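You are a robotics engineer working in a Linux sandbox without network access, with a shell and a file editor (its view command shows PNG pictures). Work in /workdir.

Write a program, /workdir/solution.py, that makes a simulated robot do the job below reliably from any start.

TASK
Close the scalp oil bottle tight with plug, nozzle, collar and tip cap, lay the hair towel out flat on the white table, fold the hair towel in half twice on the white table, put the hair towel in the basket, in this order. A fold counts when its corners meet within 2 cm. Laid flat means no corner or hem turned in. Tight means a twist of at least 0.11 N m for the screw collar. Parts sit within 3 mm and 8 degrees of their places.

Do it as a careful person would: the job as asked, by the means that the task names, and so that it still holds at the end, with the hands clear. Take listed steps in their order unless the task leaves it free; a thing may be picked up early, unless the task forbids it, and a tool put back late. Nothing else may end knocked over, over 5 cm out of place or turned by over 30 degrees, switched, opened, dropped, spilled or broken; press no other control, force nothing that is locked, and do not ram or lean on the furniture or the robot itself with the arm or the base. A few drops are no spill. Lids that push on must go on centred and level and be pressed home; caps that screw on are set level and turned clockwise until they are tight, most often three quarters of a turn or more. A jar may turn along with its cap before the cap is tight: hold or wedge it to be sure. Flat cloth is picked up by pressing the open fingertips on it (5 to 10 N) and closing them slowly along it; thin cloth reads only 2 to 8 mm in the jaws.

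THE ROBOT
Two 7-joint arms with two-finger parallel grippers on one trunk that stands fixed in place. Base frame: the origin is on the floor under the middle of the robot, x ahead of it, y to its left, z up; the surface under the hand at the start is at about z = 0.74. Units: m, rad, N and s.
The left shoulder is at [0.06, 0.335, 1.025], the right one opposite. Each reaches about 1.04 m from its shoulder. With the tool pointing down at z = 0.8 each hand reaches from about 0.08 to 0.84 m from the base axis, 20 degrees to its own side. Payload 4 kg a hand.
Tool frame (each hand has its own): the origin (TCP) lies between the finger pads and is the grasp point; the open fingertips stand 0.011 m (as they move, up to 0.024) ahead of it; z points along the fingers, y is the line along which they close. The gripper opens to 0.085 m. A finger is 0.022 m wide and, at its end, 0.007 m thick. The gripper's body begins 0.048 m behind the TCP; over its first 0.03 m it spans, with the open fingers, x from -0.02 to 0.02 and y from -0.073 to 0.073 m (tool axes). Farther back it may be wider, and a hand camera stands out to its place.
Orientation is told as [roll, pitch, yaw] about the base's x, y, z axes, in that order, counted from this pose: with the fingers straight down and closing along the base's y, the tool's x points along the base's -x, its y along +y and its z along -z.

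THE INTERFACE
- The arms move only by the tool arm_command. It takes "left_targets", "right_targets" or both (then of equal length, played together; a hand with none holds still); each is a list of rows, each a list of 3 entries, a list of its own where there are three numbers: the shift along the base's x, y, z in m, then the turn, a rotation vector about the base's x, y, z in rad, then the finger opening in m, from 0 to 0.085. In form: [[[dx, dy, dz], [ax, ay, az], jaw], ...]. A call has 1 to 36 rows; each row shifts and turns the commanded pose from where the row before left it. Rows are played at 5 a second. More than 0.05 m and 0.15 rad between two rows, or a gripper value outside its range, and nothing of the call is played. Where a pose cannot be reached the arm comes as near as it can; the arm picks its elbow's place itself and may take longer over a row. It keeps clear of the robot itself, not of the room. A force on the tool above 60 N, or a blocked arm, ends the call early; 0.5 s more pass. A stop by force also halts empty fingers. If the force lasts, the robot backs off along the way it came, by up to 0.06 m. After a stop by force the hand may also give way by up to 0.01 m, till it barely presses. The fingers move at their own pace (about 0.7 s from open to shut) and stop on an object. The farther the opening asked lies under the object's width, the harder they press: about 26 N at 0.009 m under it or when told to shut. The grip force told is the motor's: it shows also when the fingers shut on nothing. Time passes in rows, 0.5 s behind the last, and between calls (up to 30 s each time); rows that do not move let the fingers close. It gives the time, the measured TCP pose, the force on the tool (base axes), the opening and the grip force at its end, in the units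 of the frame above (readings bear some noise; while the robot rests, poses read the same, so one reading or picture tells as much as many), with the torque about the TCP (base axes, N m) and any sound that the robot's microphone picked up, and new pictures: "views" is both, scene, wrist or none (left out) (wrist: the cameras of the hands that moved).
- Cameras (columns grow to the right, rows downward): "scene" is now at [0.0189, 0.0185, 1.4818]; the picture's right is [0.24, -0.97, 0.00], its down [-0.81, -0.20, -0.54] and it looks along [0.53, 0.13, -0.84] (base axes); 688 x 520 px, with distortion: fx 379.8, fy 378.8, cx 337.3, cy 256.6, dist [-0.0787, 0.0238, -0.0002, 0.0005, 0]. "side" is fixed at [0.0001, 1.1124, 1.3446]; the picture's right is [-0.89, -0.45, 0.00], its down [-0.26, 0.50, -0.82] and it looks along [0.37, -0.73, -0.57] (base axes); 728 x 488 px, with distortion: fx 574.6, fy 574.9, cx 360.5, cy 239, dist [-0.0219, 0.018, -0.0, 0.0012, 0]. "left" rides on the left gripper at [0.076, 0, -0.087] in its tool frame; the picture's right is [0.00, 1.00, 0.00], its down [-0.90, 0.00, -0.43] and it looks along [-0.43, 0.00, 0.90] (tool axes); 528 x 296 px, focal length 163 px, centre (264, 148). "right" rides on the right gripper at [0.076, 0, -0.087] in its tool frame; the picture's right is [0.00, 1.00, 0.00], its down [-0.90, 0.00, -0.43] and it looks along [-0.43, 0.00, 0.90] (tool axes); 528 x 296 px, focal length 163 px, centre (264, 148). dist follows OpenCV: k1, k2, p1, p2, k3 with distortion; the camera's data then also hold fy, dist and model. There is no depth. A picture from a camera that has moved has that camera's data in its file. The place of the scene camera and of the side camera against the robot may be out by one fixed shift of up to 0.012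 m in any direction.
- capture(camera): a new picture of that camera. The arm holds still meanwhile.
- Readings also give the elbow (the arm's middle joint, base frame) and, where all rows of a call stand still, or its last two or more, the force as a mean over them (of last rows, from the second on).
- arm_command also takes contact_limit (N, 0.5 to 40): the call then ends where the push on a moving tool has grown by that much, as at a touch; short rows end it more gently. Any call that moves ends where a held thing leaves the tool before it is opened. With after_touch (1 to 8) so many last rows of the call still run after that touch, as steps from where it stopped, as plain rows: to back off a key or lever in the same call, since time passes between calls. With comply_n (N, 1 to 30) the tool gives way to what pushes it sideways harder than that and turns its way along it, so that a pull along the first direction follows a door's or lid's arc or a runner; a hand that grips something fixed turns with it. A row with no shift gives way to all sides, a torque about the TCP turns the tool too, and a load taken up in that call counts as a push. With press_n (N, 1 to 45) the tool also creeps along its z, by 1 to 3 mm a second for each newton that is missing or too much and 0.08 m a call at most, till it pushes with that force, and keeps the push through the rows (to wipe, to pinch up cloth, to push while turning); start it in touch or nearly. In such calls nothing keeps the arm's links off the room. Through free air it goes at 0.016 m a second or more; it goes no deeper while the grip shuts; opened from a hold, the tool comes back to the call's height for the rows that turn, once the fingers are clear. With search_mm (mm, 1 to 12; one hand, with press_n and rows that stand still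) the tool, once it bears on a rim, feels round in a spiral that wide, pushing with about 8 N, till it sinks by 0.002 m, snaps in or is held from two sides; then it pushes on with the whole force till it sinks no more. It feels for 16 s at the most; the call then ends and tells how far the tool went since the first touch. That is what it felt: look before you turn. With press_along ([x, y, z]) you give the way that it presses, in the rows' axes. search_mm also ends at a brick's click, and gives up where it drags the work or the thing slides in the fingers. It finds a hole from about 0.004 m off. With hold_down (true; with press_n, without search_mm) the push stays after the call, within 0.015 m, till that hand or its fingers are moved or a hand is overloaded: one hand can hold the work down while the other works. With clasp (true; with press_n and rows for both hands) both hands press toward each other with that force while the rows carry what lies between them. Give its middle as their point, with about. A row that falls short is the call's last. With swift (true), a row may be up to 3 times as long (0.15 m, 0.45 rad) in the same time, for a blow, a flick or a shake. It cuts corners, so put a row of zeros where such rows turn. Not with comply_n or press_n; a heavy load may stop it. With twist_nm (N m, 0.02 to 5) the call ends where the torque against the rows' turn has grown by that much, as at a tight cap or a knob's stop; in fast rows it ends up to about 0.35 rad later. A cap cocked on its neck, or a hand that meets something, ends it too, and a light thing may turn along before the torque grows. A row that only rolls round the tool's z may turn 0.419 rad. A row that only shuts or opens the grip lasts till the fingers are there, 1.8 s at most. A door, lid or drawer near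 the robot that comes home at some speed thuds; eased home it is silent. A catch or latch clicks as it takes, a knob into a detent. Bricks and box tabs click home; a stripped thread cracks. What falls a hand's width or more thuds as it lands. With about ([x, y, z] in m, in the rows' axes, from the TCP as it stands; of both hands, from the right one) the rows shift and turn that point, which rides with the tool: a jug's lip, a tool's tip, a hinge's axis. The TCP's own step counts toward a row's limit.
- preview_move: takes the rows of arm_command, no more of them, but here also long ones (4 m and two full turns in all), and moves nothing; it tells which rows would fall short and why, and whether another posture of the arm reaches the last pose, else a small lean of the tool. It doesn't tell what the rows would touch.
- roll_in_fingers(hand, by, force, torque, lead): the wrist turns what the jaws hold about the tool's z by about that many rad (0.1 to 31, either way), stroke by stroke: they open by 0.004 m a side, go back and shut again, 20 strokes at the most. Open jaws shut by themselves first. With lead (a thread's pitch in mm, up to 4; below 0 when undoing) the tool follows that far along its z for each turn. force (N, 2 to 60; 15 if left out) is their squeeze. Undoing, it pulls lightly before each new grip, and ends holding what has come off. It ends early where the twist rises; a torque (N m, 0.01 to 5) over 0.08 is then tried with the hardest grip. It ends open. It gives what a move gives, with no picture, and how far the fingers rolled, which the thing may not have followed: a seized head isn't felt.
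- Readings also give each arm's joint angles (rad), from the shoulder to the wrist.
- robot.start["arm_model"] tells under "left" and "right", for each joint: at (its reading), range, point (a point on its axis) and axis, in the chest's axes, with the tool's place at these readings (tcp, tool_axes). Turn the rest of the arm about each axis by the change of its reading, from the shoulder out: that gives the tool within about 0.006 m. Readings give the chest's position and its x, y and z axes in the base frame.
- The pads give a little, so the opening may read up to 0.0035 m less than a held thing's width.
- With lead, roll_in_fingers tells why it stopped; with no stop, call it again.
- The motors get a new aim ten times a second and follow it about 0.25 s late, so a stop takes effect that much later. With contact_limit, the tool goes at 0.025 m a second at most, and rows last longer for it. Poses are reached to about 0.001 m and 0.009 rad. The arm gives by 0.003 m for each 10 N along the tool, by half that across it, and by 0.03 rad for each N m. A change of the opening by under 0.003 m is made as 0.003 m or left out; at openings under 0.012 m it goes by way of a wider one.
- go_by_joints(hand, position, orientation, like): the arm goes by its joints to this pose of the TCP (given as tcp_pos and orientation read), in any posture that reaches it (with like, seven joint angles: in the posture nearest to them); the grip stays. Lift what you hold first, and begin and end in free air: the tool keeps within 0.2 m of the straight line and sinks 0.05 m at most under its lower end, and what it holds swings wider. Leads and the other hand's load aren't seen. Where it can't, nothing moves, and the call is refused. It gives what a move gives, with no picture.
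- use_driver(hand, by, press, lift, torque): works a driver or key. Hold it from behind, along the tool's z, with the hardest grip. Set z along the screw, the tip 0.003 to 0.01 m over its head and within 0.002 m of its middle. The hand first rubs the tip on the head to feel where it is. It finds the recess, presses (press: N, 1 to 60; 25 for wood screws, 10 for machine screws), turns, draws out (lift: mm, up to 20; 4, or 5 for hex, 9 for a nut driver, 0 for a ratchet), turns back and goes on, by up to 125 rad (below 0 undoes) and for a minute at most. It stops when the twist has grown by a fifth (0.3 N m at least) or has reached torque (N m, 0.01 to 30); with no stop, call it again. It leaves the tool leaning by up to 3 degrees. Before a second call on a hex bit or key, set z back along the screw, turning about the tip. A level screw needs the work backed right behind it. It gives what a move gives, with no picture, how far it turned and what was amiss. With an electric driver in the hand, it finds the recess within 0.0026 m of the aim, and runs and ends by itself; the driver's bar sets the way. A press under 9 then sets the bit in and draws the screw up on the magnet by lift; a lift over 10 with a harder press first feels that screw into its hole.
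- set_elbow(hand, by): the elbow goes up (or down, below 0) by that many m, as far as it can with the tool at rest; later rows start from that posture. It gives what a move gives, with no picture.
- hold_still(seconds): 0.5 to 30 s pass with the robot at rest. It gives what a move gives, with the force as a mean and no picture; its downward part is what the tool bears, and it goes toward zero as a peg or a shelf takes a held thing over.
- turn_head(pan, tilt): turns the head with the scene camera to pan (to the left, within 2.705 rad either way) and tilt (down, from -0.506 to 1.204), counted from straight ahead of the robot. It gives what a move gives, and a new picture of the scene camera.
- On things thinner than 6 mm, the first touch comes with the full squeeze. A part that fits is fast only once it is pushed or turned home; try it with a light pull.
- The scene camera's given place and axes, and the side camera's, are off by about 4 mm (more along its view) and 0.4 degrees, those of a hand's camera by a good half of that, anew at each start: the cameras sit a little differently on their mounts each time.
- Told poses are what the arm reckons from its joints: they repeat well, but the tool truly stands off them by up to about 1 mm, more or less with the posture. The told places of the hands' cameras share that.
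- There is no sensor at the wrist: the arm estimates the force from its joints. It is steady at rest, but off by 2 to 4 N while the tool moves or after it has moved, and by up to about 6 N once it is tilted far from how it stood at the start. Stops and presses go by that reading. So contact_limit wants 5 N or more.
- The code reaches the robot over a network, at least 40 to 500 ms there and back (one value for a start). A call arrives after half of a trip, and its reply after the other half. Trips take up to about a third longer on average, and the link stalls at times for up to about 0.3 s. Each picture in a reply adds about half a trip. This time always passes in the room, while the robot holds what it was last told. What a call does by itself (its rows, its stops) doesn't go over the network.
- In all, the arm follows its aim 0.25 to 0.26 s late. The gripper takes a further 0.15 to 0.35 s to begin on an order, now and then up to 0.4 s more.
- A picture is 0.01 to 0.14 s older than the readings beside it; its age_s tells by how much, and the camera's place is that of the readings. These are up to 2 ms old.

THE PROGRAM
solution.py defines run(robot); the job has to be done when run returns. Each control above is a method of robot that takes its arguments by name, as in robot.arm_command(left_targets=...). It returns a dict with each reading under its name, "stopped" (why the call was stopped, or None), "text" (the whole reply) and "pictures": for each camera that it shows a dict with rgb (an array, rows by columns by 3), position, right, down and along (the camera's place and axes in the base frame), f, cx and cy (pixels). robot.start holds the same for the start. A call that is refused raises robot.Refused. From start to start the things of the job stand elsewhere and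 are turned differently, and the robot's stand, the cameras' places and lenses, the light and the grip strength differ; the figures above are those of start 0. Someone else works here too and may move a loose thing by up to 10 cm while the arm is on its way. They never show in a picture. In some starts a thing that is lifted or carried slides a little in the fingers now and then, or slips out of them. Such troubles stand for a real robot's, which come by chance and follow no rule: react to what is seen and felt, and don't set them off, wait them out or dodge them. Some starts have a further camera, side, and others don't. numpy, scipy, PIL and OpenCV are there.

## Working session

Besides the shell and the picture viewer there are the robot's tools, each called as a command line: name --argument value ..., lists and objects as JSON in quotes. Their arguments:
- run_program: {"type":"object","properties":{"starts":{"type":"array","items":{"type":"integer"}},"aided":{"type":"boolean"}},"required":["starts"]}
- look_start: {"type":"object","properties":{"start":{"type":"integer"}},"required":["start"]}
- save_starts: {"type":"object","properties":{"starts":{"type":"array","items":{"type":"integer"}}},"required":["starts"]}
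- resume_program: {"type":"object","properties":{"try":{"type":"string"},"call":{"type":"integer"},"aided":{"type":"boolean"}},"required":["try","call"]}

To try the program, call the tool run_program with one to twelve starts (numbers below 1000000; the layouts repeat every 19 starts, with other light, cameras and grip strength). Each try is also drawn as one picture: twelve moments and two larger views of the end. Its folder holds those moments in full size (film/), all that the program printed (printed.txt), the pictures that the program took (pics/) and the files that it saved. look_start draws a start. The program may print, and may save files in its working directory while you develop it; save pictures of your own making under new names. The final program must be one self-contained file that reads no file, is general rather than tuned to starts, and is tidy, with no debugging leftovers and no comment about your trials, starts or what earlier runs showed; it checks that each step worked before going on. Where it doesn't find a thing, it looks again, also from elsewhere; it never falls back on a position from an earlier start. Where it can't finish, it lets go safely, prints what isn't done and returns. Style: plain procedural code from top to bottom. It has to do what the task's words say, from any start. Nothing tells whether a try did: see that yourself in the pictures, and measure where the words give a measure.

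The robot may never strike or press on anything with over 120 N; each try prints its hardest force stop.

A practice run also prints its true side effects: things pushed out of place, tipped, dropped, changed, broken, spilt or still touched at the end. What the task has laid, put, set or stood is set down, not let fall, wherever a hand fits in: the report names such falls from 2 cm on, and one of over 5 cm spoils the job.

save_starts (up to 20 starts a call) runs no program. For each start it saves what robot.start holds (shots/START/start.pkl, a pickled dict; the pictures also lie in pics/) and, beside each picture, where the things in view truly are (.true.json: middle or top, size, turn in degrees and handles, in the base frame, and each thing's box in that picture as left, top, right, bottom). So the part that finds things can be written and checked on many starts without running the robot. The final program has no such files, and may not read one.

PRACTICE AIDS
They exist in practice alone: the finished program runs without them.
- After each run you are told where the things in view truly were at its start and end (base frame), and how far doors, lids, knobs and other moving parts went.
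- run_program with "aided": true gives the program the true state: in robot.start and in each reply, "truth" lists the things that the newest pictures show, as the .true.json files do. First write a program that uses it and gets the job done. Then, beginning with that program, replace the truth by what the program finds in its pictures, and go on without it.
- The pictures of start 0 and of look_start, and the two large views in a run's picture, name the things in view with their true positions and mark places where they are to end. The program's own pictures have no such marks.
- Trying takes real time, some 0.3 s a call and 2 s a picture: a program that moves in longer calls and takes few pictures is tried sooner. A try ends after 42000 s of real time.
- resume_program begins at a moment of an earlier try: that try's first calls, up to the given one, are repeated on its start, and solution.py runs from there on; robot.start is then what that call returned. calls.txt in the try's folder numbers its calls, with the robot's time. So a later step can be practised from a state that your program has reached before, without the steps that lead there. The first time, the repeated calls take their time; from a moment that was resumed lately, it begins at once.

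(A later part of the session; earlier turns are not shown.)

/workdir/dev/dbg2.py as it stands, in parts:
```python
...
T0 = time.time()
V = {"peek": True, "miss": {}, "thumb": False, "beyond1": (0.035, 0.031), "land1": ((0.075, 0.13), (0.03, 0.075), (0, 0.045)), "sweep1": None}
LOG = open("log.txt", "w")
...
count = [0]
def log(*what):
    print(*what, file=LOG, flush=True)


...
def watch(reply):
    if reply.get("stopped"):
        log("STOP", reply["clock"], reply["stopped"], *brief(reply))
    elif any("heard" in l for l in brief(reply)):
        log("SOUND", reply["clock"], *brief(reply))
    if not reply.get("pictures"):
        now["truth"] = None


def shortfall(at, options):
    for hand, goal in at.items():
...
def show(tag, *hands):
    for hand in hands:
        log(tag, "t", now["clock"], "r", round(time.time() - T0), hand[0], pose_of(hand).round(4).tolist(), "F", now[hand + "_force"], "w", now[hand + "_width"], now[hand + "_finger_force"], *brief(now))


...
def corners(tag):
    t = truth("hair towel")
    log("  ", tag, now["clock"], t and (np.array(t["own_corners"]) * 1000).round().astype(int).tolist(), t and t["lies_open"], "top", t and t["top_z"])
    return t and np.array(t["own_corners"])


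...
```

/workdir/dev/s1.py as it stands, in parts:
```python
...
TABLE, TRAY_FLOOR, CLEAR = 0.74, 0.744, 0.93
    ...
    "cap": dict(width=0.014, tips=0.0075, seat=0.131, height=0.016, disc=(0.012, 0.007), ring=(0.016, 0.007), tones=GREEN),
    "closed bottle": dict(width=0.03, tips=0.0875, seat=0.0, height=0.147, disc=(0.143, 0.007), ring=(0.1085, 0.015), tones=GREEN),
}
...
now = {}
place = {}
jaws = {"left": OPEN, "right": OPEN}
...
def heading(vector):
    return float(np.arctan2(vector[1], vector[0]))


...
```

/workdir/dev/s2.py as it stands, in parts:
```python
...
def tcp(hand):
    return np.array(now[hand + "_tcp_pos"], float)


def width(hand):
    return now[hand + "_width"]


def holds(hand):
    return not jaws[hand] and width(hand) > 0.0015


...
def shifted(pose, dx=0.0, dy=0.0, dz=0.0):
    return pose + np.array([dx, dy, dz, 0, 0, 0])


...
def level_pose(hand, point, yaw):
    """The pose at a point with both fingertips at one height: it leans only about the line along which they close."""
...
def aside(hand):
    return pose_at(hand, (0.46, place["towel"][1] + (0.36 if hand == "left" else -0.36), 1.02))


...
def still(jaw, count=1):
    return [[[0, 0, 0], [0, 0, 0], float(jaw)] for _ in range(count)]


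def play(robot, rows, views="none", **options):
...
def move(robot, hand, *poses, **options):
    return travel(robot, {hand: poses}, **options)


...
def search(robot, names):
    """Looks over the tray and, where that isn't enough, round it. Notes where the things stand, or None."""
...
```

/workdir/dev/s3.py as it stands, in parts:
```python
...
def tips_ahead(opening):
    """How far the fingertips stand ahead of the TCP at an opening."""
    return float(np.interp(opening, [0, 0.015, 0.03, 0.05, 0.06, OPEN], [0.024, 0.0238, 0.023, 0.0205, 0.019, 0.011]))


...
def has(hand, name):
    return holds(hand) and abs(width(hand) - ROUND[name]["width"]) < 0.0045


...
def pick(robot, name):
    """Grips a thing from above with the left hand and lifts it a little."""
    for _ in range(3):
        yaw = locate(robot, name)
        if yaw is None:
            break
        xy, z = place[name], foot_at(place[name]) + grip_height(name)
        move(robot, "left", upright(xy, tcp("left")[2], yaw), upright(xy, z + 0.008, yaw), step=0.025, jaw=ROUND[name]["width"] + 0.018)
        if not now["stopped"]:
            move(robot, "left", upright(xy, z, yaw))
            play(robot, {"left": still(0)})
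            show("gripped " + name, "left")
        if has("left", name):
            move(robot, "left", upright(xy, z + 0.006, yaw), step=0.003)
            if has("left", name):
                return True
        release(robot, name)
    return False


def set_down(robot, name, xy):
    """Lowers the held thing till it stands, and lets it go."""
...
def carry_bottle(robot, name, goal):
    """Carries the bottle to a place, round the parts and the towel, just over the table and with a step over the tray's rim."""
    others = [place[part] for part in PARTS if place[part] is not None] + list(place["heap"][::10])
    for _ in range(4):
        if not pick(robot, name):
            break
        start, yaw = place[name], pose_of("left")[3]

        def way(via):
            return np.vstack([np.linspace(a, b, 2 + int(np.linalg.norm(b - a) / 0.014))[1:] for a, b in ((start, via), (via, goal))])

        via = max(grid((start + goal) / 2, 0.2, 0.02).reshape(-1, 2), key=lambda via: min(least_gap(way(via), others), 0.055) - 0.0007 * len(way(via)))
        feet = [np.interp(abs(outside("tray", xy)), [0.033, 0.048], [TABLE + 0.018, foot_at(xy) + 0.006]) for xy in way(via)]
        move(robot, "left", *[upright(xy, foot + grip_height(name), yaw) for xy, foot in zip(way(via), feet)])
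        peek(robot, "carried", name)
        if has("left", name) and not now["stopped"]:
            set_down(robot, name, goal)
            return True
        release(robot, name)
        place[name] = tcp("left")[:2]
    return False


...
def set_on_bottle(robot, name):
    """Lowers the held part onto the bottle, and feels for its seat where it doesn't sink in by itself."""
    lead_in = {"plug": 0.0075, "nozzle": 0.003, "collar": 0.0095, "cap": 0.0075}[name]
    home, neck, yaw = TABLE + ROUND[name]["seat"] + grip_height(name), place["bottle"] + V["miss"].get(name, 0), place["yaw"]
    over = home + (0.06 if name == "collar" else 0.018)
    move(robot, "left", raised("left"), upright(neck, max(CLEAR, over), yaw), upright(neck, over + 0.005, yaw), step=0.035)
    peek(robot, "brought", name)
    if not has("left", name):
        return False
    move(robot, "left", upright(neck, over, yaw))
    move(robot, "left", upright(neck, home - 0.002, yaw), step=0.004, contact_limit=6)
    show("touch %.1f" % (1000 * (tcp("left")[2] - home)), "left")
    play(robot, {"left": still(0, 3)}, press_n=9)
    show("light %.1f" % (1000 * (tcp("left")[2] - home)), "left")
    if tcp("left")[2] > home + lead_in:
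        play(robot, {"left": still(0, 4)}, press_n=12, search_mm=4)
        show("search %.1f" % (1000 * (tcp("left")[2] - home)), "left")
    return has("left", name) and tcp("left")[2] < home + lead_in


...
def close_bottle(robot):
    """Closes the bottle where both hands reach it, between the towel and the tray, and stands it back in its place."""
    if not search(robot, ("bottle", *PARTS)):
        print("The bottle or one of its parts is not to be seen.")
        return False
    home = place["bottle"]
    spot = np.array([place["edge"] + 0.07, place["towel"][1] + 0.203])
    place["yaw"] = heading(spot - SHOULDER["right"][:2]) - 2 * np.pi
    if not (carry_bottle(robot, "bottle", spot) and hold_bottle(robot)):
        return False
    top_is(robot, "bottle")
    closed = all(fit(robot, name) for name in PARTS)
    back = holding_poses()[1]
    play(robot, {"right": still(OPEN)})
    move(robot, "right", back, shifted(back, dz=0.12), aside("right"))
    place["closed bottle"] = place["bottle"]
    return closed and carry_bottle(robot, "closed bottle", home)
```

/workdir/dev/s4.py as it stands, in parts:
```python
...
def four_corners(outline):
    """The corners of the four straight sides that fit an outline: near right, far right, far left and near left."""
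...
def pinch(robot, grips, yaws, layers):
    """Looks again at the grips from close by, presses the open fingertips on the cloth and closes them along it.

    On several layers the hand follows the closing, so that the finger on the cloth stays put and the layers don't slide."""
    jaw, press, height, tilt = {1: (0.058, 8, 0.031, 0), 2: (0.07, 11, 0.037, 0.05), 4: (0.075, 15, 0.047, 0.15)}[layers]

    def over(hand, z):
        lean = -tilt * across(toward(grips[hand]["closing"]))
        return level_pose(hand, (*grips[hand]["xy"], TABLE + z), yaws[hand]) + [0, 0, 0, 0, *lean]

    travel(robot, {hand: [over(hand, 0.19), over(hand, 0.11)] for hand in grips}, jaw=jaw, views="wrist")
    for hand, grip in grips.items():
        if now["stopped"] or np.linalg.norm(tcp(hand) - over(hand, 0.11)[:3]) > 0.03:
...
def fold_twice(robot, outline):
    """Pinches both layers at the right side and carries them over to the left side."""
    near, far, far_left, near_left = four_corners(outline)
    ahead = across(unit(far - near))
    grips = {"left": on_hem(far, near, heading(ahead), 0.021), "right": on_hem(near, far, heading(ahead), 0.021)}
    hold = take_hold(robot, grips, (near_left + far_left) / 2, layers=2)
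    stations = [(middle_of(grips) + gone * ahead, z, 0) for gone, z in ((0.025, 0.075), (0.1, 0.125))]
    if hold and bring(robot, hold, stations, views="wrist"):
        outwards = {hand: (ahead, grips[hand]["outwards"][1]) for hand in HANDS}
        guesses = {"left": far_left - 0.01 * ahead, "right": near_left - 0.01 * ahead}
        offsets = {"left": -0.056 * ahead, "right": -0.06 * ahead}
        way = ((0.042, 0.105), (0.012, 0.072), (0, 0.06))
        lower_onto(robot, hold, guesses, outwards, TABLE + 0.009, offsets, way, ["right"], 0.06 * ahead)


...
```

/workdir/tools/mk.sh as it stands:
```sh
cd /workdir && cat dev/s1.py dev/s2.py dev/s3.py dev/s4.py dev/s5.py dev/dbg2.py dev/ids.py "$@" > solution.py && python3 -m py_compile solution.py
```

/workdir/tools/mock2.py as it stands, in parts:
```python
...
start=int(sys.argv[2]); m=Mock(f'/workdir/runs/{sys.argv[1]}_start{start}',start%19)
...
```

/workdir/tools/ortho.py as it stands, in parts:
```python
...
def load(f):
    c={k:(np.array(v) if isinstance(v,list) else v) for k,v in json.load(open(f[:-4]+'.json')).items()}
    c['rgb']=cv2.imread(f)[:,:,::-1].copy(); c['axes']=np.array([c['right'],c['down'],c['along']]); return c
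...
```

```bash
cd /workdir; ls runs/040_start45/pics | tail -24 | tr '\n' ' '; cat tools/mont.py; f=$(ls runs/040_start45/pics/*true.json 2>/dev/null| tail -1); echo $f; python3 - <<'E'
import json,glob
fs=sorted(glob.glob('/workdir/runs/040_start45/pics/*.json'))
print(fs[-3:]); print(open(fs[-1]).read()[:1500])
E
tail -32 runs/040_start45/log.txt | cut -c1-250
```

```text
188_right.json 188_right.png 189_left.json 189_left.png 189_right.json 189_right.png 193_left.json 193_left.png 193_right.json 193_right.png 199_left.json 199_left.png 199_right.json 199_right.png 200_left.json 200_left.png 200_right.json 200_right.png 201_right.json 201_right.png 211_left.json 211_left.png 211_right.json 211_right.png import cv2,sys,numpy as np,argparse
a=argparse.ArgumentParser(); a.add_argument('files',nargs='+'); a.add_argument('-c',type=int,default=3); a.add_argument('-s',type=float,default=1); a.add_argument('-x',default=None); a.add_argument('-o',default='v/a.png')
a=a.parse_args()
ims=[]
for f in a.files:
    im=cv2.imread(f)
    if a.x:
        l,t,r,b=map(int,a.x.split(',')); im=im[t:b,l:r]
    im=cv2.resize(im,None,fx=a.s,fy=a.s,interpolation=cv2.INTER_CUBIC if a.s>1 else cv2.INTER_AREA)
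    p=f.split('/'); cv2.putText(im,(p[1] if len(p)>2 else '')+' '+p[-1][:-4],(3,12),0,0.42,(0,0,255),1)
    ims.append(im)
H=max(i.shape[0] for i in ims); W=max(i.shape[1] for i in ims)
ims=[cv2.copyMakeBorder(i,0,H-i.shape[0],0,W-i.shape[1],0) for i in ims]
c=min(a.c,len(ims))
while len(ims)%c: ims.append(ims[0]*0)
cv2.imwrite(a.o,np.vstack([np.hstack(ims[j:j+c]) for j in range(0,len(ims),c)]))

['/workdir/runs/040_start45/pics/201_right.json', '/workdir/runs/040_start45/pics/211_left.json', '/workdir/runs/040_start45/pics/211_right.json']
{"position": [0.5689, -0.1908, 1.166], "right": [-0.0012, -1.0, -0.0059], "down": [-0.9019, -0.0014, 0.4318], "along": [-0.4318, 0.0059, -0.9019], "f": 163.0, "cx": 264.0, "cy": 148.0, "age_s": 0.03}
shape? 1 [0.219 0.299 0.221 0.305] 0.0062
   gaps [ 0.5 -2.  -0.5 -0.5] [526.5 -12.1]
   gaps [4. 3. 0. 0.] [306.6 -13.5]
pinched t 519.6 r 3664 l [0.5018, 0.0386, 0.7732, -3.1551, 0.047, -0.0026] F [-2.4, 2.1, 15.5] w 0.0097 28.6
pinched t 519.6 r 3664 r [0.3351, 0.0387, 0.7695, -0.0071, 0.049, 0.0037] F [1.0, -3.2, 11.7] w 0.0059 20.7
SHORT 520.9 left [0.5, 0.04, 0.795, -3.155, -0.0, -0.0] [-0.002, 0.002, -0.008, -0.0, 0.003, 0.005] [0.384, 0.838, -0.335, 1.536, 0.337, 0.833, -0.834]
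carry 520.9 [([0.498, 0.041, 0.787, -3.155, 0.003, 0.005], 0.0094, [-1.0, 0.2, 0.1]), ([0.332, 0.038, 0.79, -0.007, 0.002, -0.002], 0.0055, [-0.4, 0.3, 0.0])]
carry 524.0 [([0.501, 0.139, 0.866, -3.154, 0.004, 0.003], 0.0094, [-0.8, -0.3, -1.1]), ([0.336, 0.137, 0.865, -0.009, -0.005, 0.005], 0.0055, [0.5, 1.1, -1.0])]
   carried 524.0 [[312, 135, 877], [304, 292, 747], [305, 279, 743], [319, 136, 857]] 0.3 top 0.877
   gaps [8.  8.  0.5 0. ] [531.2 284.8]
   gaps [ 5.5 -1.5  1.5 -1.5] [305.2 292.4]
AIM [0.4145 0.2306] -0.029
carry 527.7 [([0.498, 0.229, 0.8, -3.18, -0.001, -0.004], 0.0097, [-0.3, -2.2, 1.5]), ([0.332, 0.232, 0.8, -0.033, -0.0, -0.004], 0.0055, [1.3, 1.0, 1.5])]
   look 7 539.0 [[296, 282, 756], [304, 292, 748], [305, 279, 743], [301, 264, 760]] 0.28 top 0.777
   quad [[304, 132], [529, 143], [525, 297], [298, 290]] tips [([0.306, 0.132], 1.58), ([0.529, 0.149], 1.69), ([0.523, 0.288], 1.79), ([0.299, 0.281], 1.79)] hems []
FOLD2 539.0
shape? 2 [0.225 0.153 0.226 0.158] 0.008
   look 8 543.3 [[296, 282, 756], [304, 292, 748], [305, 279, 743], [301, 264, 760]] 0.28 top 0.777
   quad [[307, 116], [530, 141], [533, 209], [306, 209]] tips [([0.316, 0.129], 1.96), ([0.528, 0.143], 1.74), ([0.528, 0.208], 1.67), ([0.307, 0.207], 1.65)] hems []
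shape? 2 [0.225 0.067 0.227 0.092] 0.0155
   in basket? (np.float64(0.2851662049825025), np.False_)
   dish (0.31, 0.23) (array([ 0.45344626, -0.18928215]), np.float64(-0.03490658503988659)) 0.78
   gaps [-0.5  1.   0.5  0.5] [298.4 291.2]
pinched t 556.2 r 3951 r [0.351, 0.2215, 0.7733, -1.5346, 0.0128, -0.1586] F [-2.7, 1.5, 15.8] w 0.0172 28.6
SHORT 557.6 right [0.347, 0.218, 0.795, -1.535, 0.0, -0.0] [-0.0, -0.004, -0.011, 0.001, -0.009, 0.002] [0.798, 1.091, -0.677, 1.121, 0.658, 1.143, 0.138]
carry 557.6 [([0.347, 0.214, 0.784, -1.534, -0.009, 0.002], 0.0156, [-0.3, 2.2, 1.5])]
carry 563.5 [([0.58, -0.195, 1.014, -1.602, 0.0, 0.005], 0.0152, [-0.2, 0.5, -1.0])]
carry 572.0 [([0.395, -0.188, 0.79, -1.604, 0.0, 0.002], 0.0152, [0.9, 0.6, 2.6])]
   look 9 579.2 [[349, -121, 760], [358, -109, 751], [366, -120, 747], [355, -133, 764]] 0.27 top 0.78
   quad [[347, -267], [567, -277], [573, -124], [354, -116]] tips [([0.348, -0.263], 1.64), ([0.566, -0.267], 1.8), ([0.57, -0.128], 1.7), ([0.355, -0.125], 1.79)] hems []
shape? 2 [0.221 0.153 0.219 0.151] 0.009
   in basket? (np.float64(-0.02983826270168452), np.True_)
```

```bash
cd /workdir; fs=""; for s in 45 43 49 20 29 53; do f=$(ls runs/040_start$s/pics/*_right.png | tail -2 | head -1); fs="$fs $f"; done; python3 tools/mont.py $fs -c 3 -s 2 -x 150,10,380,190
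```

```text
(no output)
```

View /workdir/v/a.png

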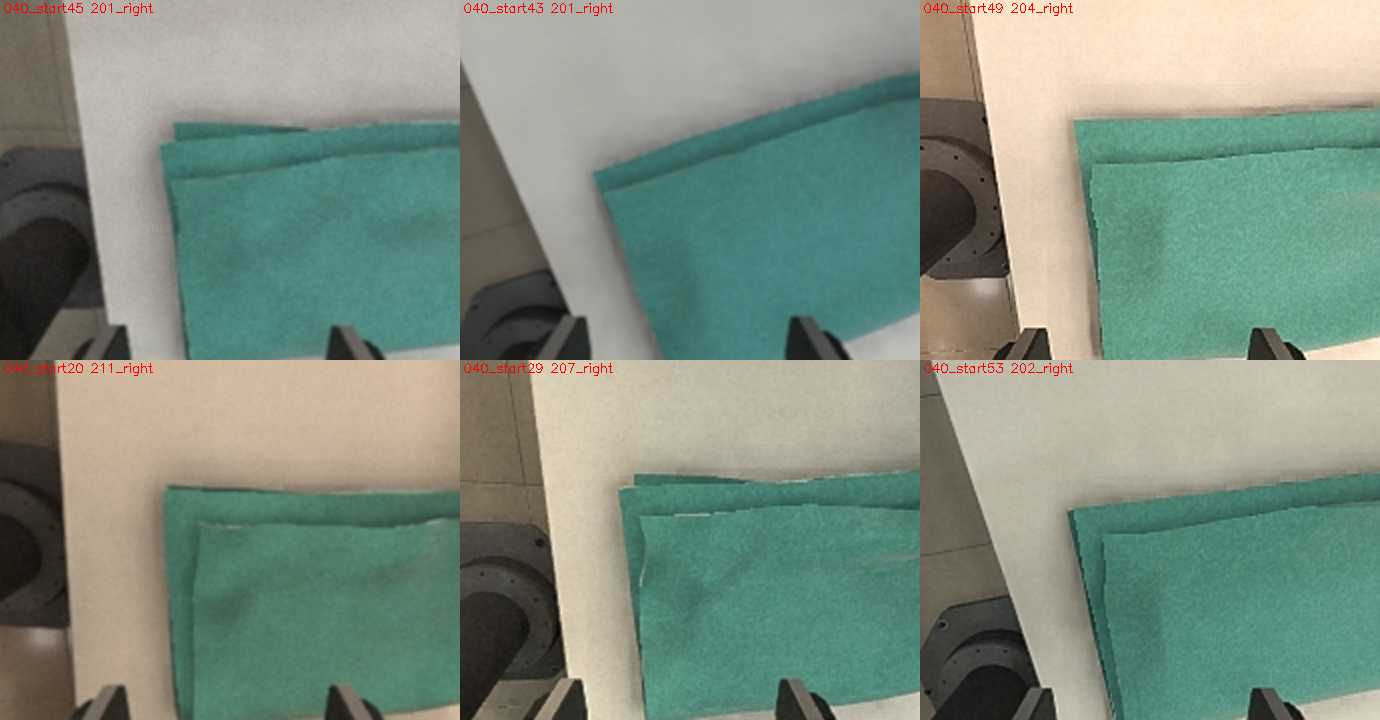

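```bash
cd /workdir; python3 - <<'E'
import cv2,glob,numpy as np
rows=[]
for s in (23,29,43):
    ims=[cv2.imread(f)[40:330,0:200] for f in sorted(glob.glob('runs/040_start%d/look*.png'%s))[:6]]
    rows.append(np.hstack(ims))
cv2.imwrite('v/a.png',np.vstack(rows))
E
cat tools/layouts.json | head -c 600
```

```text
{"0": {"scalp oil bottle": {"name": "scalp oil bottle", "centre": [0.564, 0.478, 0.794], "size": [0.042, 0.042, 0.1], "yaw": -93.0, "tilt": 0, "foot_top_z": [0.744, 0.844], "box": [229, 128, 253, 162]}, "nozzle": {"name": "nozzle", "centre": [0.492, 0.452, 0.763], "size": [0.022, 0.022, 0.038], "yaw": -93.0, "tilt": 0, "foot_top_z": [0.744, 0.782], "box": [225, 101, 235, 111]}, "drip plug": {"name": "drip plug", "centre": [0.496, 0.51, 0.753], "size": [0.02, 0.02, 0.019], "yaw": -93.0, "tilt": 0, "foot_top_z": [0.744, 0.763], "box": [252, 104, 262, 113]}, "screw collar": {"name": "screw collar
```

View /workdir/v/a.png

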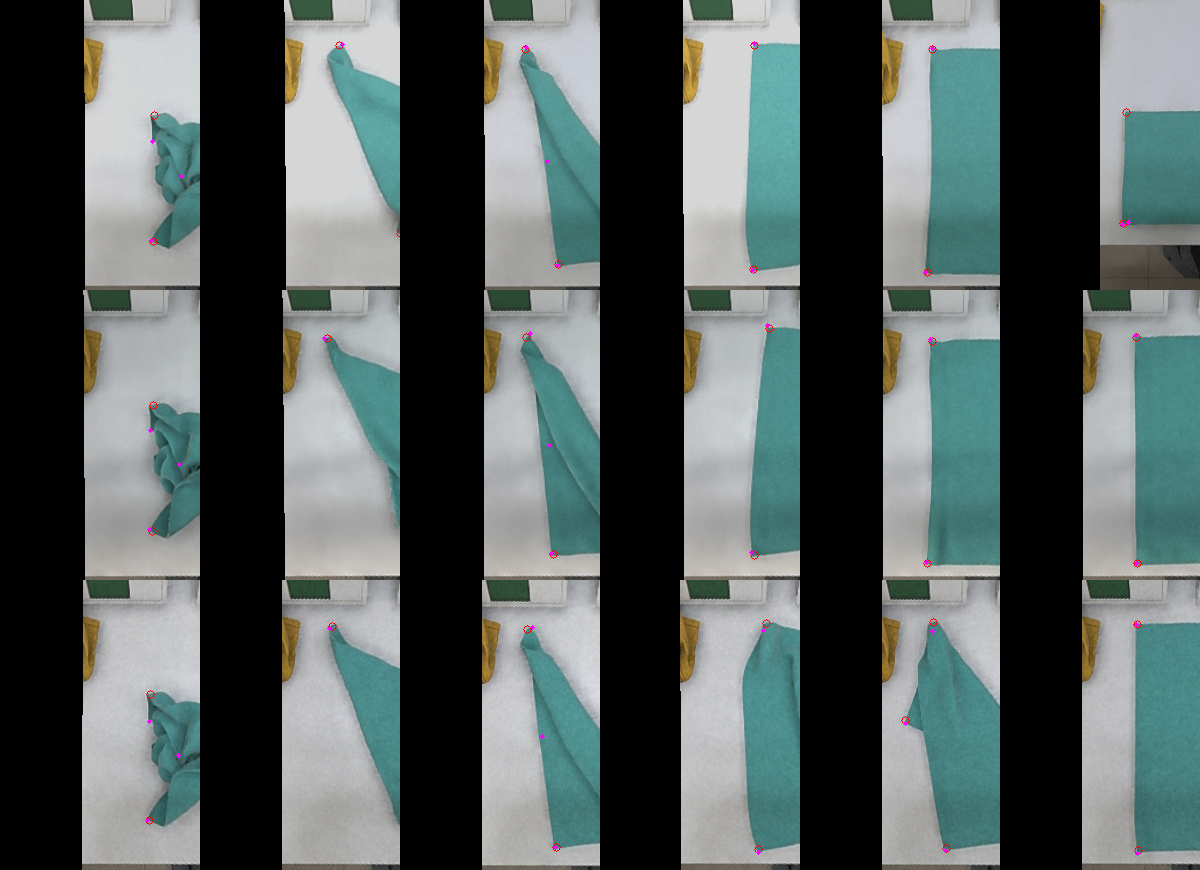

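```bash
cd /workdir; ls runs/040_start43/film; python3 - <<'E'
import cv2,glob,numpy as np
rows=[]
for s in (23,29,43):
    fs=sorted(glob.glob('runs/040_start%d/film/*'%s)); print([f.split('/')[-1] for f in fs])
    im=cv2.imread(fs[0]); print(im.shape)
E
```

```text
00_0s.png
01_21s.png
02_44s.png
03_61s.png
04_81s.png
05_101s.png
06_213s.png
07_255s.png
08_305s.png
09_363s.png
10_452s.png
11_527s.png
['00_0s.png', '01_19s.png', '02_41s.png', '03_62s.png', '04_85s.png', '05_108s.png', '06_219s.png', '07_257s.png', '08_309s.png', '09_362s.png', '10_433s.png', '11_502s.png']
(400, 640, 3)
['00_0s.png', '01_23s.png', '02_51s.png', '03_69s.png', '04_93s.png', '05_113s.png', '06_216s.png', '07_260s.png', '08_328s.png', '09_388s.png', '10_488s.png', '11_548s.png']
(400, 640, 3)
['00_0s.png', '01_21s.png', '02_44s.png', '03_61s.png', '04_81s.png', '05_101s.png', '06_213s.png', '07_255s.png', '08_305s.png', '09_363s.png', '10_452s.png', '11_527s.png']
(400, 640, 3)
```

```bash
cd /workdir; python3 - <<'E'
import cv2,glob,numpy as np
rows=[]
for s in (23,29,43):
    fs=sorted(glob.glob('runs/040_start%d/film/*'%s))
    ims=[cv2.imread(f) for f in [fs[0]]+fs[7:]]
    rows.append(np.hstack([cv2.resize(im[60:230,130:300],None,fx=1.4,fy=1.4,interpolation=cv2.INTER_CUBIC) for im in ims]))
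cv2.imwrite('v/a.png',np.vstack(rows))
E
```

```text
(no output)
```

View /workdir/v/a.png

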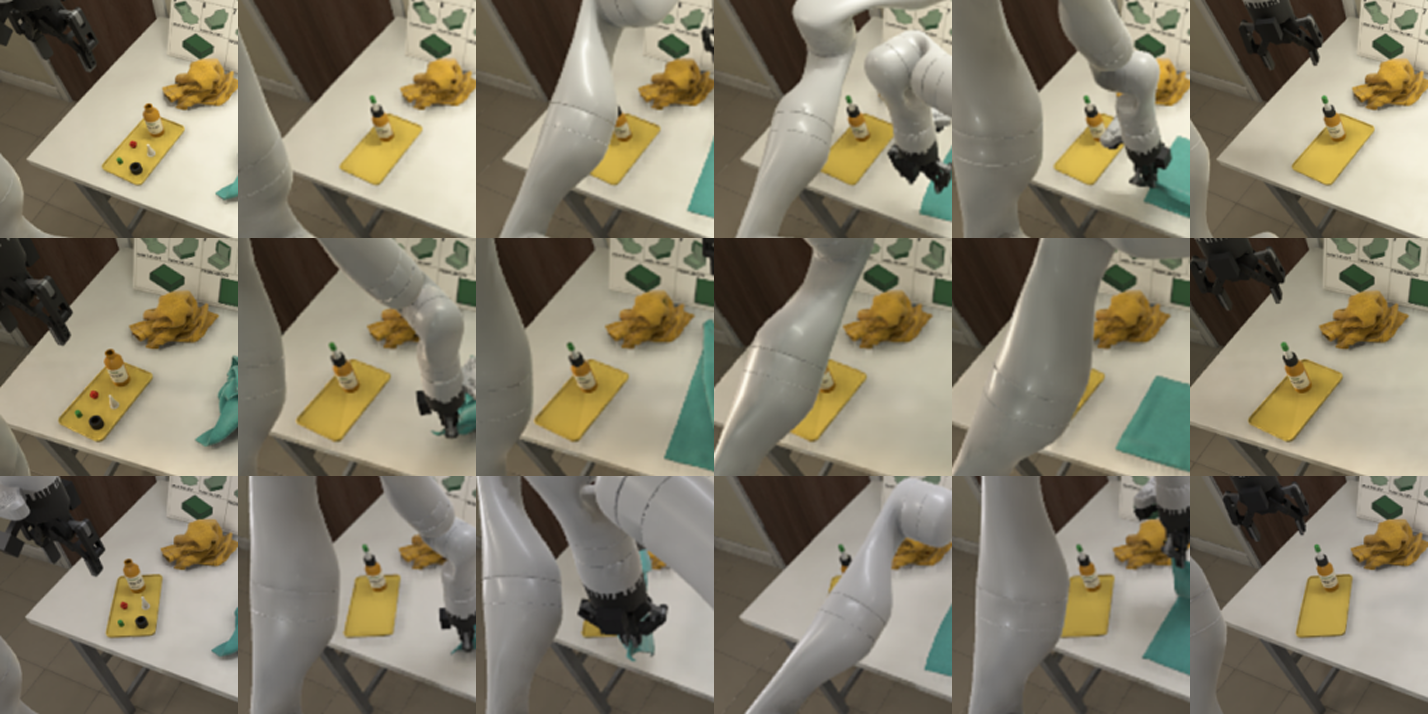

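```bash
cd /workdir; for s in 23 29 43 45; do echo == $s; grep -A7 "gripped closed bottle" runs/040_start$s/log.txt | cut -c1-220; grep -c "   round" runs/040_start$s/log.txt; done; awk '$2>215 && $2<262' runs/040_start23/calls.txt | tr '\n' ';'
```

```text
== 23
gripped closed bottle t 221.5 r 1209 l [0.3805, 0.3928, 0.851, -5.1292, 0.0056, -0.0047] F [1.6, 2.0, -2.8] w 0.0293 25.8
peek carried closed bottle 225.9 0.0293 [-0.1 -0.6 -0.2] 1
STOP 228.2 stopped in row 3 (left hand): the force on the tool changed by as much as was asked; the commanded pose now lies on the row's line, as far along as the tool got stopped in row 3 (left hand): the force on the t
BOTTLE 230.8
   look 1 237.8 [[596, 286, 743], [527, 228, 743], [398, 289, 743], [573, 166, 783]] 0.2 top 0.819
   quad [[463, 147], [603, 137], [662, 287], [384, 256]] tips [([0.56, 0.114], 1.5), ([0.628, 0.174], 1.72), ([0.649, 0.281], 1.52), ([0.397, 0.283], 1.22)] hems []
shape? 0 [0.14  0.161 0.28  0.134] 0.0339
ACTION tip
13
== 29
gripped closed bottle t 231.5 r 1279 l [0.3758, 0.3888, 0.8509, -5.1292, 0.0006, -0.0036] F [-0.9, 0.2, 0.3] w 0.03 39.2
peek carried closed bottle 235.9 0.03 [-0.3  0.7  0.3] 1
BOTTLE 241.0
   look 1 247.2 [[596, 286, 743], [527, 228, 743], [398, 289, 743], [573, 166, 783]] 0.2 top 0.819
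   quad [[460, 147], [601, 137], [660, 287], [380, 256]] tips [([0.558, 0.114], 1.5), ([0.624, 0.173], 1.74), ([0.647, 0.279], 1.54), ([0.393, 0.283], 1.24)] hems []
shape? 0 [0.141 0.161 0.282 0.135] 0.0345
ACTION tip
pinched t 259.3 r 1457 l [0.4156, 0.2449, 0.7674, -4.2112, -0.002, -0.0068] F [-0.5, -0.8, 7.3] w 0.006 22.9
13
== 43
gripped closed bottle t 218.6 r 1263 l [0.4246, 0.4392, 0.8508, -5.1572, 0.0062, 0.0015] F [0.2, -0.4, 0.5] w 0.0299 26.7
peek carried closed bottle 223.8 0.0299 [ 1.1 -1.9  0.3] 1
BOTTLE 228.6
   look 1 235.6 [[646, 336, 743], [577, 278, 743], [448, 339, 743], [623, 216, 783]] 0.2 top 0.819
   quad [[514, 199], [655, 189], [713, 337], [434, 308]] tips [([0.609, 0.165], 1.49), ([0.678, 0.226], 1.74), ([0.699, 0.334], 1.53), ([0.448, 0.335], 1.26)] hems []
shape? 0 [0.141 0.159 0.281 0.136] 0.034
ACTION tip
pinched t 255.4 r 1548 l [0.471, 0.2978, 0.7667, -4.2042, 0.0, -0.0103] F [1.3, -0.3, 7.8] w 0.0064 14.1
13
== 45
gripped closed bottle t 267.2 r 1486 l [0.3245, 0.3421, 0.8509, -5.0872, 0.0, 0.0] F [-1.0, -1.1, 0.1] w 0.0293 28.0
peek carried closed bottle 272.7 0.0293 [-0.9  0.6  0.2] 0
BOTTLE 279.6
   look 1 286.9 [[546, 236, 743], [477, 178, 743], [348, 239, 743], [523, 116, 783]] 0.2 top 0.819
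   quad [[411, 97], [553, 86], [612, 235], [333, 208]] tips [([0.509, 0.062], 1.47), ([0.578, 0.124], 1.75), ([0.598, 0.233], 1.52), ([0.347, 0.233], 1.25)] hems []
shape? 0 [0.142 0.16  0.28  0.136] 0.0346
ACTION tip
pinched t 299.8 r 1695 l [0.3694, 0.1955, 0.7676, -4.1942, -0.0016, -0.0113] F [0.8, -1.7, 8.7] w 0.0066 16.8
13
77 216.2 s arm_command;78 217.0 s arm_command;79 219.1 s arm_command;80 219.8 s arm_command;81 221.5 s arm_command;82 222.5 s arm_command;83 225.9 s arm_command;84 225.9 s capture;85 226.7 s arm_command;86 228.2 s arm_command;87 229.6 s arm_command;88 230.8 s arm_command;89 237.8 s arm_command;90 242.9 s arm_command;91 244.5 s arm_command;92 248.5 s arm_command;93 249.4 s arm_command;94 255.6 s arm_command;95 257.4 s arm_command;
```

```bash
cd /workdir; python3 - <<'E'
import json,numpy as np
L=json.load(open('tools/layouts.json'))
for s in (23,29,43,45,20): print(s,L[str(s%19)]['scalp oil bottle']['centre'])
print()
for k,v in L.items():
    t=[x for n,x in v.items() if 'tray' in n]
    b=v.get('basket')
    if t and b:
        t=t[0]; T=np.array(b['centre'][:2])+[.17,.36]
        print(k,T.round(3),(np.array(t['centre'][:2])-T).round(3),t['yaw'], (np.array(v['scalp oil bottle']['centre'][:2])-T).round(3), np.linalg.norm(np.array(t['centre'][:2])-[.06,-.335]).round(3))
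E
```

```text
23 [0.519, 0.526, 0.794]
29 [0.5, 0.528, 0.794]
43 [0.56, 0.626, 0.794]
45 [0.492, 0.481, 0.794]
20 [0.496, 0.366, 0.794]

0 [0.665 0.172] [-0.161  0.309] -93.0 [-0.101  0.306] 0.929
1 [0.665 0.072] [-0.229  0.299] -94.0 [-0.169  0.294] 0.8
2 [0.615 0.222] [-0.206  0.296] -94.0 [-0.146  0.292] 0.922
3 [0.665 0.122] [-0.18   0.304] -101.0 [-0.121  0.293] 0.872
4 [0.665 0.222] [-0.206  0.308] -94.0 [-0.146  0.304] 0.953
5 [0.715 0.272] [-0.209  0.328] -64.0 [-0.155  0.354] 1.036
6 [0.665 0.172] [-0.168  0.31 ] -91.0 [-0.108  0.309] 0.927
7 [0.615 0.172] [-0.183  0.304] -86.0 [-0.123  0.309] 0.892
8 [0.665 0.122] [-0.194  0.309] -103.0 [-0.136  0.296] 0.869
9 [0.665 0.122] [-0.18   0.318] -75.0 [-0.122  0.333] 0.884
11 [0.665 0.072] [-0.216  0.289] -103.0 [-0.157  0.276] 0.797
12 [0.656 0.127] [-0.205  0.322] -82.0 [-0.146  0.33 ] 0.876
13 [0.654 0.224] [-0.199  0.318] -80.0 [-0.14   0.329] 0.962
14 [0.765 0.222] [-0.185  0.306] -86.0 [-0.125  0.311] 1.008
15 [0.665 0.272] [-0.175  0.295] -101.0 [-0.117  0.283] 0.999
16 [0.665 0.172] [-0.209  0.298] -85.0 [-0.149  0.303] 0.897
17 [0.765 0.222] [-0.211  0.309] -92.0 [-0.151  0.307] 0.997
18 [0.665 0.122] [-0.172  0.304] -80.0 [-0.113  0.315] 0.876
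```

```bash
cd /workdir; grep -h -B2 "^search" runs/036_start*/log.txt runs/040_start*/log.txt | grep -E "^(light|search)" | sed -E 's/ r [0-9]+ l / /; s/, -[0-9.]+, -?[0-9.]+, -?[0-9.]+\] F/] F/' | cut -c1-200 | head -50; grep -h "^peek" runs/040_start*/log.txt runs/036_start*/log.txt | awk '{print}' | python3 -c "
import sys,re
for l in sys.stdin:
    m=re.search(r'\[(.*)\] (\d+)',l)
    if m:
        v=[float(x) for x in m.group(1).split()]
        if max(map(abs,v))>2.3 or int(m.group(2))>3: print(l.strip())
"
```

```text
light 8.3 t 61.9 [0.3759, 0.3432, 0.8742] F [0.3, 0.4, 10.2] w 0.0111 36.8
search 6.7 t 78.9 [0.3761, 0.3434, 0.8726] F [0.6, -1.4, 7.0] w 0.0111 36.8 the left tool went since the first touch: [0.0001, 0.0004, -0.0012]
light 9.2 t 83.3 [0.379, 0.2897, 0.8751] F [0.5, -0.3, 10.3] w 0.0112 37.6
search 5.8 t 100.3 [0.379, 0.2927, 0.8717] F [-6.0, -7.4, 10.1] w 0.0112 37.5 the left tool went since the first touch: [-0.0001, 0.003, -0.0036]
light 9.2 t 125.5 [0.3786, 0.2913, 0.8789] F [0.4, -0.3, 8.8] w 0.0166 37.8
search 1.0 t 131.8 [0.3754, 0.2891, 0.8707] F [0.2, -1.0, 1.3] w 0.0163 37.8 the left tool went since the first touch: [-0.0033, -0.0023, -0.0084] stopped in row 4 (left hand): it sank and bears again
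light 15.5 t 162.9 [0.376, 0.2919, 0.876] F [-0.4, -2.9, 8.7] w 0.0294 37.6
search 6.5 t 169.8 [0.376, 0.2877, 0.867] F [0.1, -1.6, 2.2] w 0.0291 37.9 the left tool went since the first touch: [-0.0001, -0.0039, -0.0089] stopped in row 4 (left hand): it sank and bears again, 
light 8.9 t 69.3 [0.3793, 0.3912, 0.8748] F [-0.7, 1.9, 9.1] w 0.0112 25.8
search 6.6 t 86.0 [0.3809, 0.389, 0.8725] F [4.0, 7.3, 7.1] w 0.0112 26.0 the left tool went since the first touch: [0.0015, -0.0025, -0.0021]
light 15.6 t 106.5 [0.4778, 0.3881, 0.8761] F [-2.0, -0.2, 8.5] w 0.0296 24.6
search 6.3 t 113.8 [0.475, 0.3907, 0.8668] F [0.6, 0.1, 1.4] w 0.0296 24.8 the left tool went since the first touch: [-0.0028, 0.0026, -0.0092] stopped in row 4 (left hand): it sank and bears again, o
light 14.1 t 118.4 [0.3769, 0.3872, 0.8746] F [-4.4, 1.0, 9.8] w 0.03 38.9
search 5.9 t 122.8 [0.3765, 0.3903, 0.8664] F [-2.2, 1.1, 0.5] w 0.03 38.5 the left tool went since the first touch: [-0.0004, 0.003, -0.0084] stopped in row 4 (left hand): it sank and bears again, or
light 11.4 t 68.3 [0.3244, 0.3939, 0.8783] F [-2.2, -1.6, 7.7] w 0.0108 40.6
search 10.7 t 85.0 [0.3242, 0.3938, 0.8776] F [-0.7, -0.8, 7.1] w 0.0108 40.7 the left tool went since the first touch: [0.0, 0.0, -0.0009]
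light 8.4 t 67.4 [0.3815, 0.2396, 0.8753] F [-1.5, -1.6, 9.5] w 0.0112 38.4
search 6.3 t 84.2 [0.3788, 0.2424, 0.8732] F [3.1, -3.5, 9.7] w 0.0112 37.7 the left tool went since the first touch: [-0.0029, 0.0027, -0.0019]
light 15.4 t 138.7 [0.3836, 0.2375, 0.8759] F [-2.2, -1.3, 8.7] w 0.03 37.7
search 6.5 t 145.9 [0.3804, 0.2376, 0.867] F [-0.1, 0.5, 2.5] w 0.03 38.1 the left tool went since the first touch: [-0.0031, -0.0001, -0.0089] stopped in row 4 (left hand): it sank and bears again, o
peek brought plug 64.9 0.0108 [ 0.   1.5 -4. ] 0
peek carried closed bottle 292.9 0.0166 [-16.2 -43.2 -11.1] 40
peek carried bottle 32.0 0.0401 [-0.2  0.5 -5.7] 0
```

```bash
cd /workdir; cp -r dev /tmp/dev_040; python3 - <<'E'
import re
def sub(path, old, new, n=1):
    s=open(path).read(); assert s.count(old)>=1, (path, old); open(path,'w').write(s.replace(old,new) if n==0 else s.replace(old,new,n))
sub('dev/s1.py','"closed bottle": dict(width=0.03, tips=0.0875,','"closed bottle": dict(width=0.03, tips=0.0975,')
sub('dev/s2.py','return not jaws[hand] and width(hand) > 0.0015','return width(hand) > jaws[hand] + 0.0015')
sub('dev/s3.py','''    """Grips a thing from above with the left hand and lifts it a little."""
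''','''    """Grips a thing from above with the left hand and lifts it a little.

    On the closed bottle the fingers stay wider than the nozzle, so that they can't drag it over if the collar slips out."""
''')
sub('dev/s3.py','''            play(robot, {"left": still(0)})
            show("gripped''','''            play(robot, {"left": still(0.023 if name == "closed bottle" else 0)})
            show("gripped''')
sub('dev/s3.py','''    """Lowers the held part onto the bottle, and feels for its seat where it doesn't sink in by itself."""''',
'''    """Lowers the held part onto the bottle, and feels for its seat where it doesn't sink in by itself.

    A part that has slid in the fingers leaves the hand standing a little higher."""''')
sub('dev/s3.py','return has("left", name) and tcp("left")[2] < home + lead_in\n','return has("left", name) and tcp("left")[2] < home + lead_in + 0.006\n')
sub('dev/s3.py','''    place["closed bottle"] = place["bottle"]
''','''    place["closed bottle"], place["yaw"] = place["bottle"], heading(home - spot) - np.pi
''')
sub('dev/s3.py','''            set_down(robot, name, goal)
            return True''','''            set_down(robot, name, goal)
            where(robot, "left", goal)
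            return True''')
sub('dev/s4.py','4: (0.075, 15, 0.047, 0.15)}','4: (0.075, 15, 0.047, 0.22)}')
sub('dev/s4.py','"right": -0.06 * ahead}','"right": -0.058 * ahead}')
sub('dev/dbg2.py','"beyond1": (0.035, 0.031), "land1": ((0.075, 0.13), (0.03, 0.075), (0, 0.045))','"beyond1": (0.04, 0.044), "land1": ((0.075, 0.135), (0.03, 0.09), (0, 0.062))')
sub('dev/dbg2.py','''    if not reply.get("pictures"):
        now["truth"] = None''','''    if not reply.get("pictures"):
        now["truth"] = None
    if time.time() - T0 > V.get("cap", 1e9):
        V["cap"] = 1e9
        raise TimeoutError("dev cap")''')
open('dev/dbg2.py','a').write('''

def where(robot, camera, goal=None):
    t = next((t for t in robot.capture(camera=camera).get("truth") or [] if "scalp oil bottle" in t["name"]), None) if V["peek"] else None
    log("where", camera, now["clock"], goal, t and t["centre"], t and t["tilt"])
''')
E
cat > dev/rf.py <<'E'


_job, _stow, _pinch, _look = do_job, stow, pinch, look_at_towel


def look_at_towel(robot, folds):
    out = _look(robot, folds)
    if count[0] in (1, 2, 3, 4):
        where(robot, "scene")
    return out


def close_up(robot, xy, tag):
    move(robot, "right", level_pose("right", (*xy, TABLE + 0.11), -np.pi / 2), views="wrist")
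    p = now["pictures"]["right"]
    np.savez_compressed("close_%s.npz" % tag, rgb=p["rgb"].astype(np.float16), position=p["position"], axes=p["axes"], f=p["f"], cx=p["cx"], cy=p["cy"], corners=corners("close " + tag), xy=xy)


def stow(robot, outline):
    if not V.get("nudged"):
        V["nudged"] = True
        k = V["k"]
        corner = four_corners(outline)[3]
        move(robot, "left", aside("left"))
        xy = corner + [0.02, -0.075]
        move(robot, "right", level_pose("right", (*xy, TABLE + 0.19), -np.pi / 2), jaw=0)
        close_up(robot, xy, "0")
        h = (0.02, 0.016, 0.012)[k % 3]
        at = corner + ([0.03, -0.035] if k < 3 else [0.03, -0.065])
        for tag, by in (("1", (0, 0.008)), ("2", (-0.008, 0)), ("3", (0.008, -0.008))):
            low = level_pose("right", (*at, TABLE + h + tips_ahead(0)), -np.pi / 2)
            move(robot, "right", shifted(low, dz=0.03), low, step=0.015)
            show("nudge %s h %.3f k %d" % (tag, h, k), "right")
            move(robot, "right", shifted(low, *by), shifted(low, *by), shifted(low, *by, 0.03), step=0.004)
            close_up(robot, xy, tag)
        outline = look_at_towel(robot, 2)
    return _stow(robot, outline)


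def do_job(robot):
    V["k"] = int(robot.start["pictures"]["left"]["rgb"].sum()) % 6
    V["cap"] = 5400
    log("START", V["k"])
    try:
        return _job(robot)
    except TimeoutError:
        log("CAP")
        return 0
E
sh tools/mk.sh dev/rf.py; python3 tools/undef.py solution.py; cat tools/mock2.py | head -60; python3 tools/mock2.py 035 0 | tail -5
```

```text
shadow seen in misfit
shadow seen in sample
shadow param count in still
shadow count in play
shadow seen in hold_bottle
shadow count in tips_of
shadow corners in has_shape
unused {'known', 'start_id', 'run', '_pinch'}
longest 411 lines 1303
# dry run with recorded pictures: catches plain errors in the towel code
import sys,os,glob,pickle,json
os.makedirs('/tmp/mock',exist_ok=True); os.chdir('/tmp/mock')
exec(open('/workdir/solution.py').read())
sys.path.insert(0,'/workdir/tools'); from ortho import load
class Mock:
    class Refused(Exception): pass
    def __init__(s,d,start):
        s.start=pickle.load(open(f'/workdir/shots/{start}/start.pkl','rb'))
        s.r={k:v for k,v in s.start.items() if k!='pictures'}
        s.pics={h:[load(f) for f in sorted(glob.glob(d+'/pics/*_%s.png'%h))] for h in HANDS}; s.at={h:0 for h in HANDS}
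    def arm_command(s,views=None,**k):
        for h in HANDS:
            rows=k.get(h+'_targets')
            if not rows: continue
            p=np.array(s.r[h+'_tcp_pos'],float); R=Rotation.from_euler('xyz',s.r[h+'_orientation'])
            j=list(s.r[h+'_joint angles']); y0=pose_of(h)[3]-easy_yaw(h,p)
            for d,a,jaw in rows:
                json.dumps([d,a,jaw]); assert np.linalg.norm(d)<=.05 and np.linalg.norm(a)<=.15,(d,a)
                e=easy_yaw(h,p); p=p+d; R=Rotation.from_rotvec(a)*R; y0+=a[2]-(easy_yaw(h,p)-e)
            if abs(y0)>2.7: print("wrist",h,round(y0,2),s.r["clock"],p.round(2))
            j[6]=y0*(-1 if h=='left' else 1); j[1]=.4; j[2]=0
            s.r.update({h+'_tcp_pos':p.tolist(),h+'_orientation':R.as_euler('xyz').tolist(),h+'_width':max(jaw,.008),h+'_joint angles':j})
        s.r['clock']=round(s.r['clock']+.2*len(next(v for kk,v in k.items() if kk.endswith('targets')))+.8,1); s.r['stopped']=None; s.r['text']=''
        out=dict(s.r)
        if views=='wrist':
            out['pictures']={}
            for h in HANDS:
                if h+'_targets' not in k: continue
                ax=Rotation.from_euler('xyz',s.r[h+'_orientation']).as_matrix()@DOWN; c=s.r[h+'_tcp_pos']+ax@LENS
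                cand=range(s.at[h],min(s.at[h]+4,len(s.pics[h]))); 
                i=min(cand,key=lambda i:np.linalg.norm(s.pics[h][i]['position']-c)+.004*(i-s.at[h]),default=len(s.pics[h])-1)
                if np.linalg.norm(s.pics[h][i]['position']-c)<.05: s.at[h]=i+1
                out['pictures'][h]=s.pics[h][i]
        return out
    def set_elbow(s,**k): return dict(s.r)
    def go_by_joints(s,**k): raise s.Refused('mock')
start=int(sys.argv[2]); m=Mock(f'/workdir/runs/{sys.argv[1]}_start{start}',start%19)
T={t['name']:t for f in glob.glob(f'/workdir/shots/{start%19}/pics/*.true.json') for t in json.load(open(f))['things']}
def survey(robot):
    for hand in HANDS:
        picture = robot.start["pictures"][hand]
        whites[hand], mounts[hand] = table_colour(picture["rgb"]), mount_error(picture)
    note(robot.start); b=np.array(T['basket']['centre'][:2]); place.update(edge=b[0]-.19,basket=(b,0.),towel=b+[.06,.327]); return True
close_bottle=lambda r:True
run(m); print(m.r['clock'])Traceback (most recent call last):
  File "/workdir/tools/mock2.py", line 46, in <module>
    run(m); print(m.r['clock'])
    ~~~^^^
  File "<string>", line 1154, in run
  File "<string>", line 1300, in do_job
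  File "<string>", line 1128, in do_job
  File "<string>", line 989, in flatten
  File "<string>", line 1264, in look_at_towel
  File "<string>", line 1249, in where
AttributeError: 'Mock' object has no attribute 'capture'
```

```bash
cd /workdir; sed -i 's/    def set_elbow(s,\*\*k): return dict(s.r)/&\n    def capture(s,**k): return {}/' tools/mock2.py; python3 tools/mock2.py 035 0 | tail -5; grep -E "ACTION|FOLD|nudge|close|basket\?" /tmp/mock/log.txt | cut -c1-150; wc -l solution.py; grep -c '^$' solution.py
```

```text
Not done: lay the towel out flat, fold it twice, put it in the basket.
815.6
ACTION diagonal
ACTION hem 0.0 False 0.083 0.031
ACTION hem -1.6 True 0.045 0.019
FOLD1 136.2
FOLD2 165.6
   close 0 172.4 None None top None
nudge 1 h 0.016 k 4 t 174.4 r 1 r [0.3717, 0.2221, 0.78, -1.5708, 0.0, -0.0] F [0.0, 0.0, 0.0] w 0.008 0.0
   close 1 178.6 None None top None
nudge 2 h 0.016 k 4 t 180.6 r 1 r [0.3717, 0.2221, 0.78, -1.5708, 0.0, -0.0] F [0.0, 0.0, 0.0] w 0.008 0.0
   close 2 184.8 None None top None
nudge 3 h 0.016 k 4 t 186.8 r 1 r [0.3717, 0.2221, 0.78, -1.5708, 0.0, -0.0] F [0.0, 0.0, 0.0] w 0.008 0.0
   close 3 191.0 None None top None
   in basket? (np.float64(-0.031000178442137497), np.True_)
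   in basket? (np.float64(-0.031000178442137497), np.True_)
   in basket? (np.float64(-0.031000178442137497), np.True_)
ACTION tip
ACTION tip
ACTION tip
ACTION tip
ACTION tip
ACTION tip
ACTION tip
ACTION tip
ACTION tip
ACTION tip
ACTION tip
ACTION tip
ACTION tip
ACTION tip
1303 solution.py
273
```

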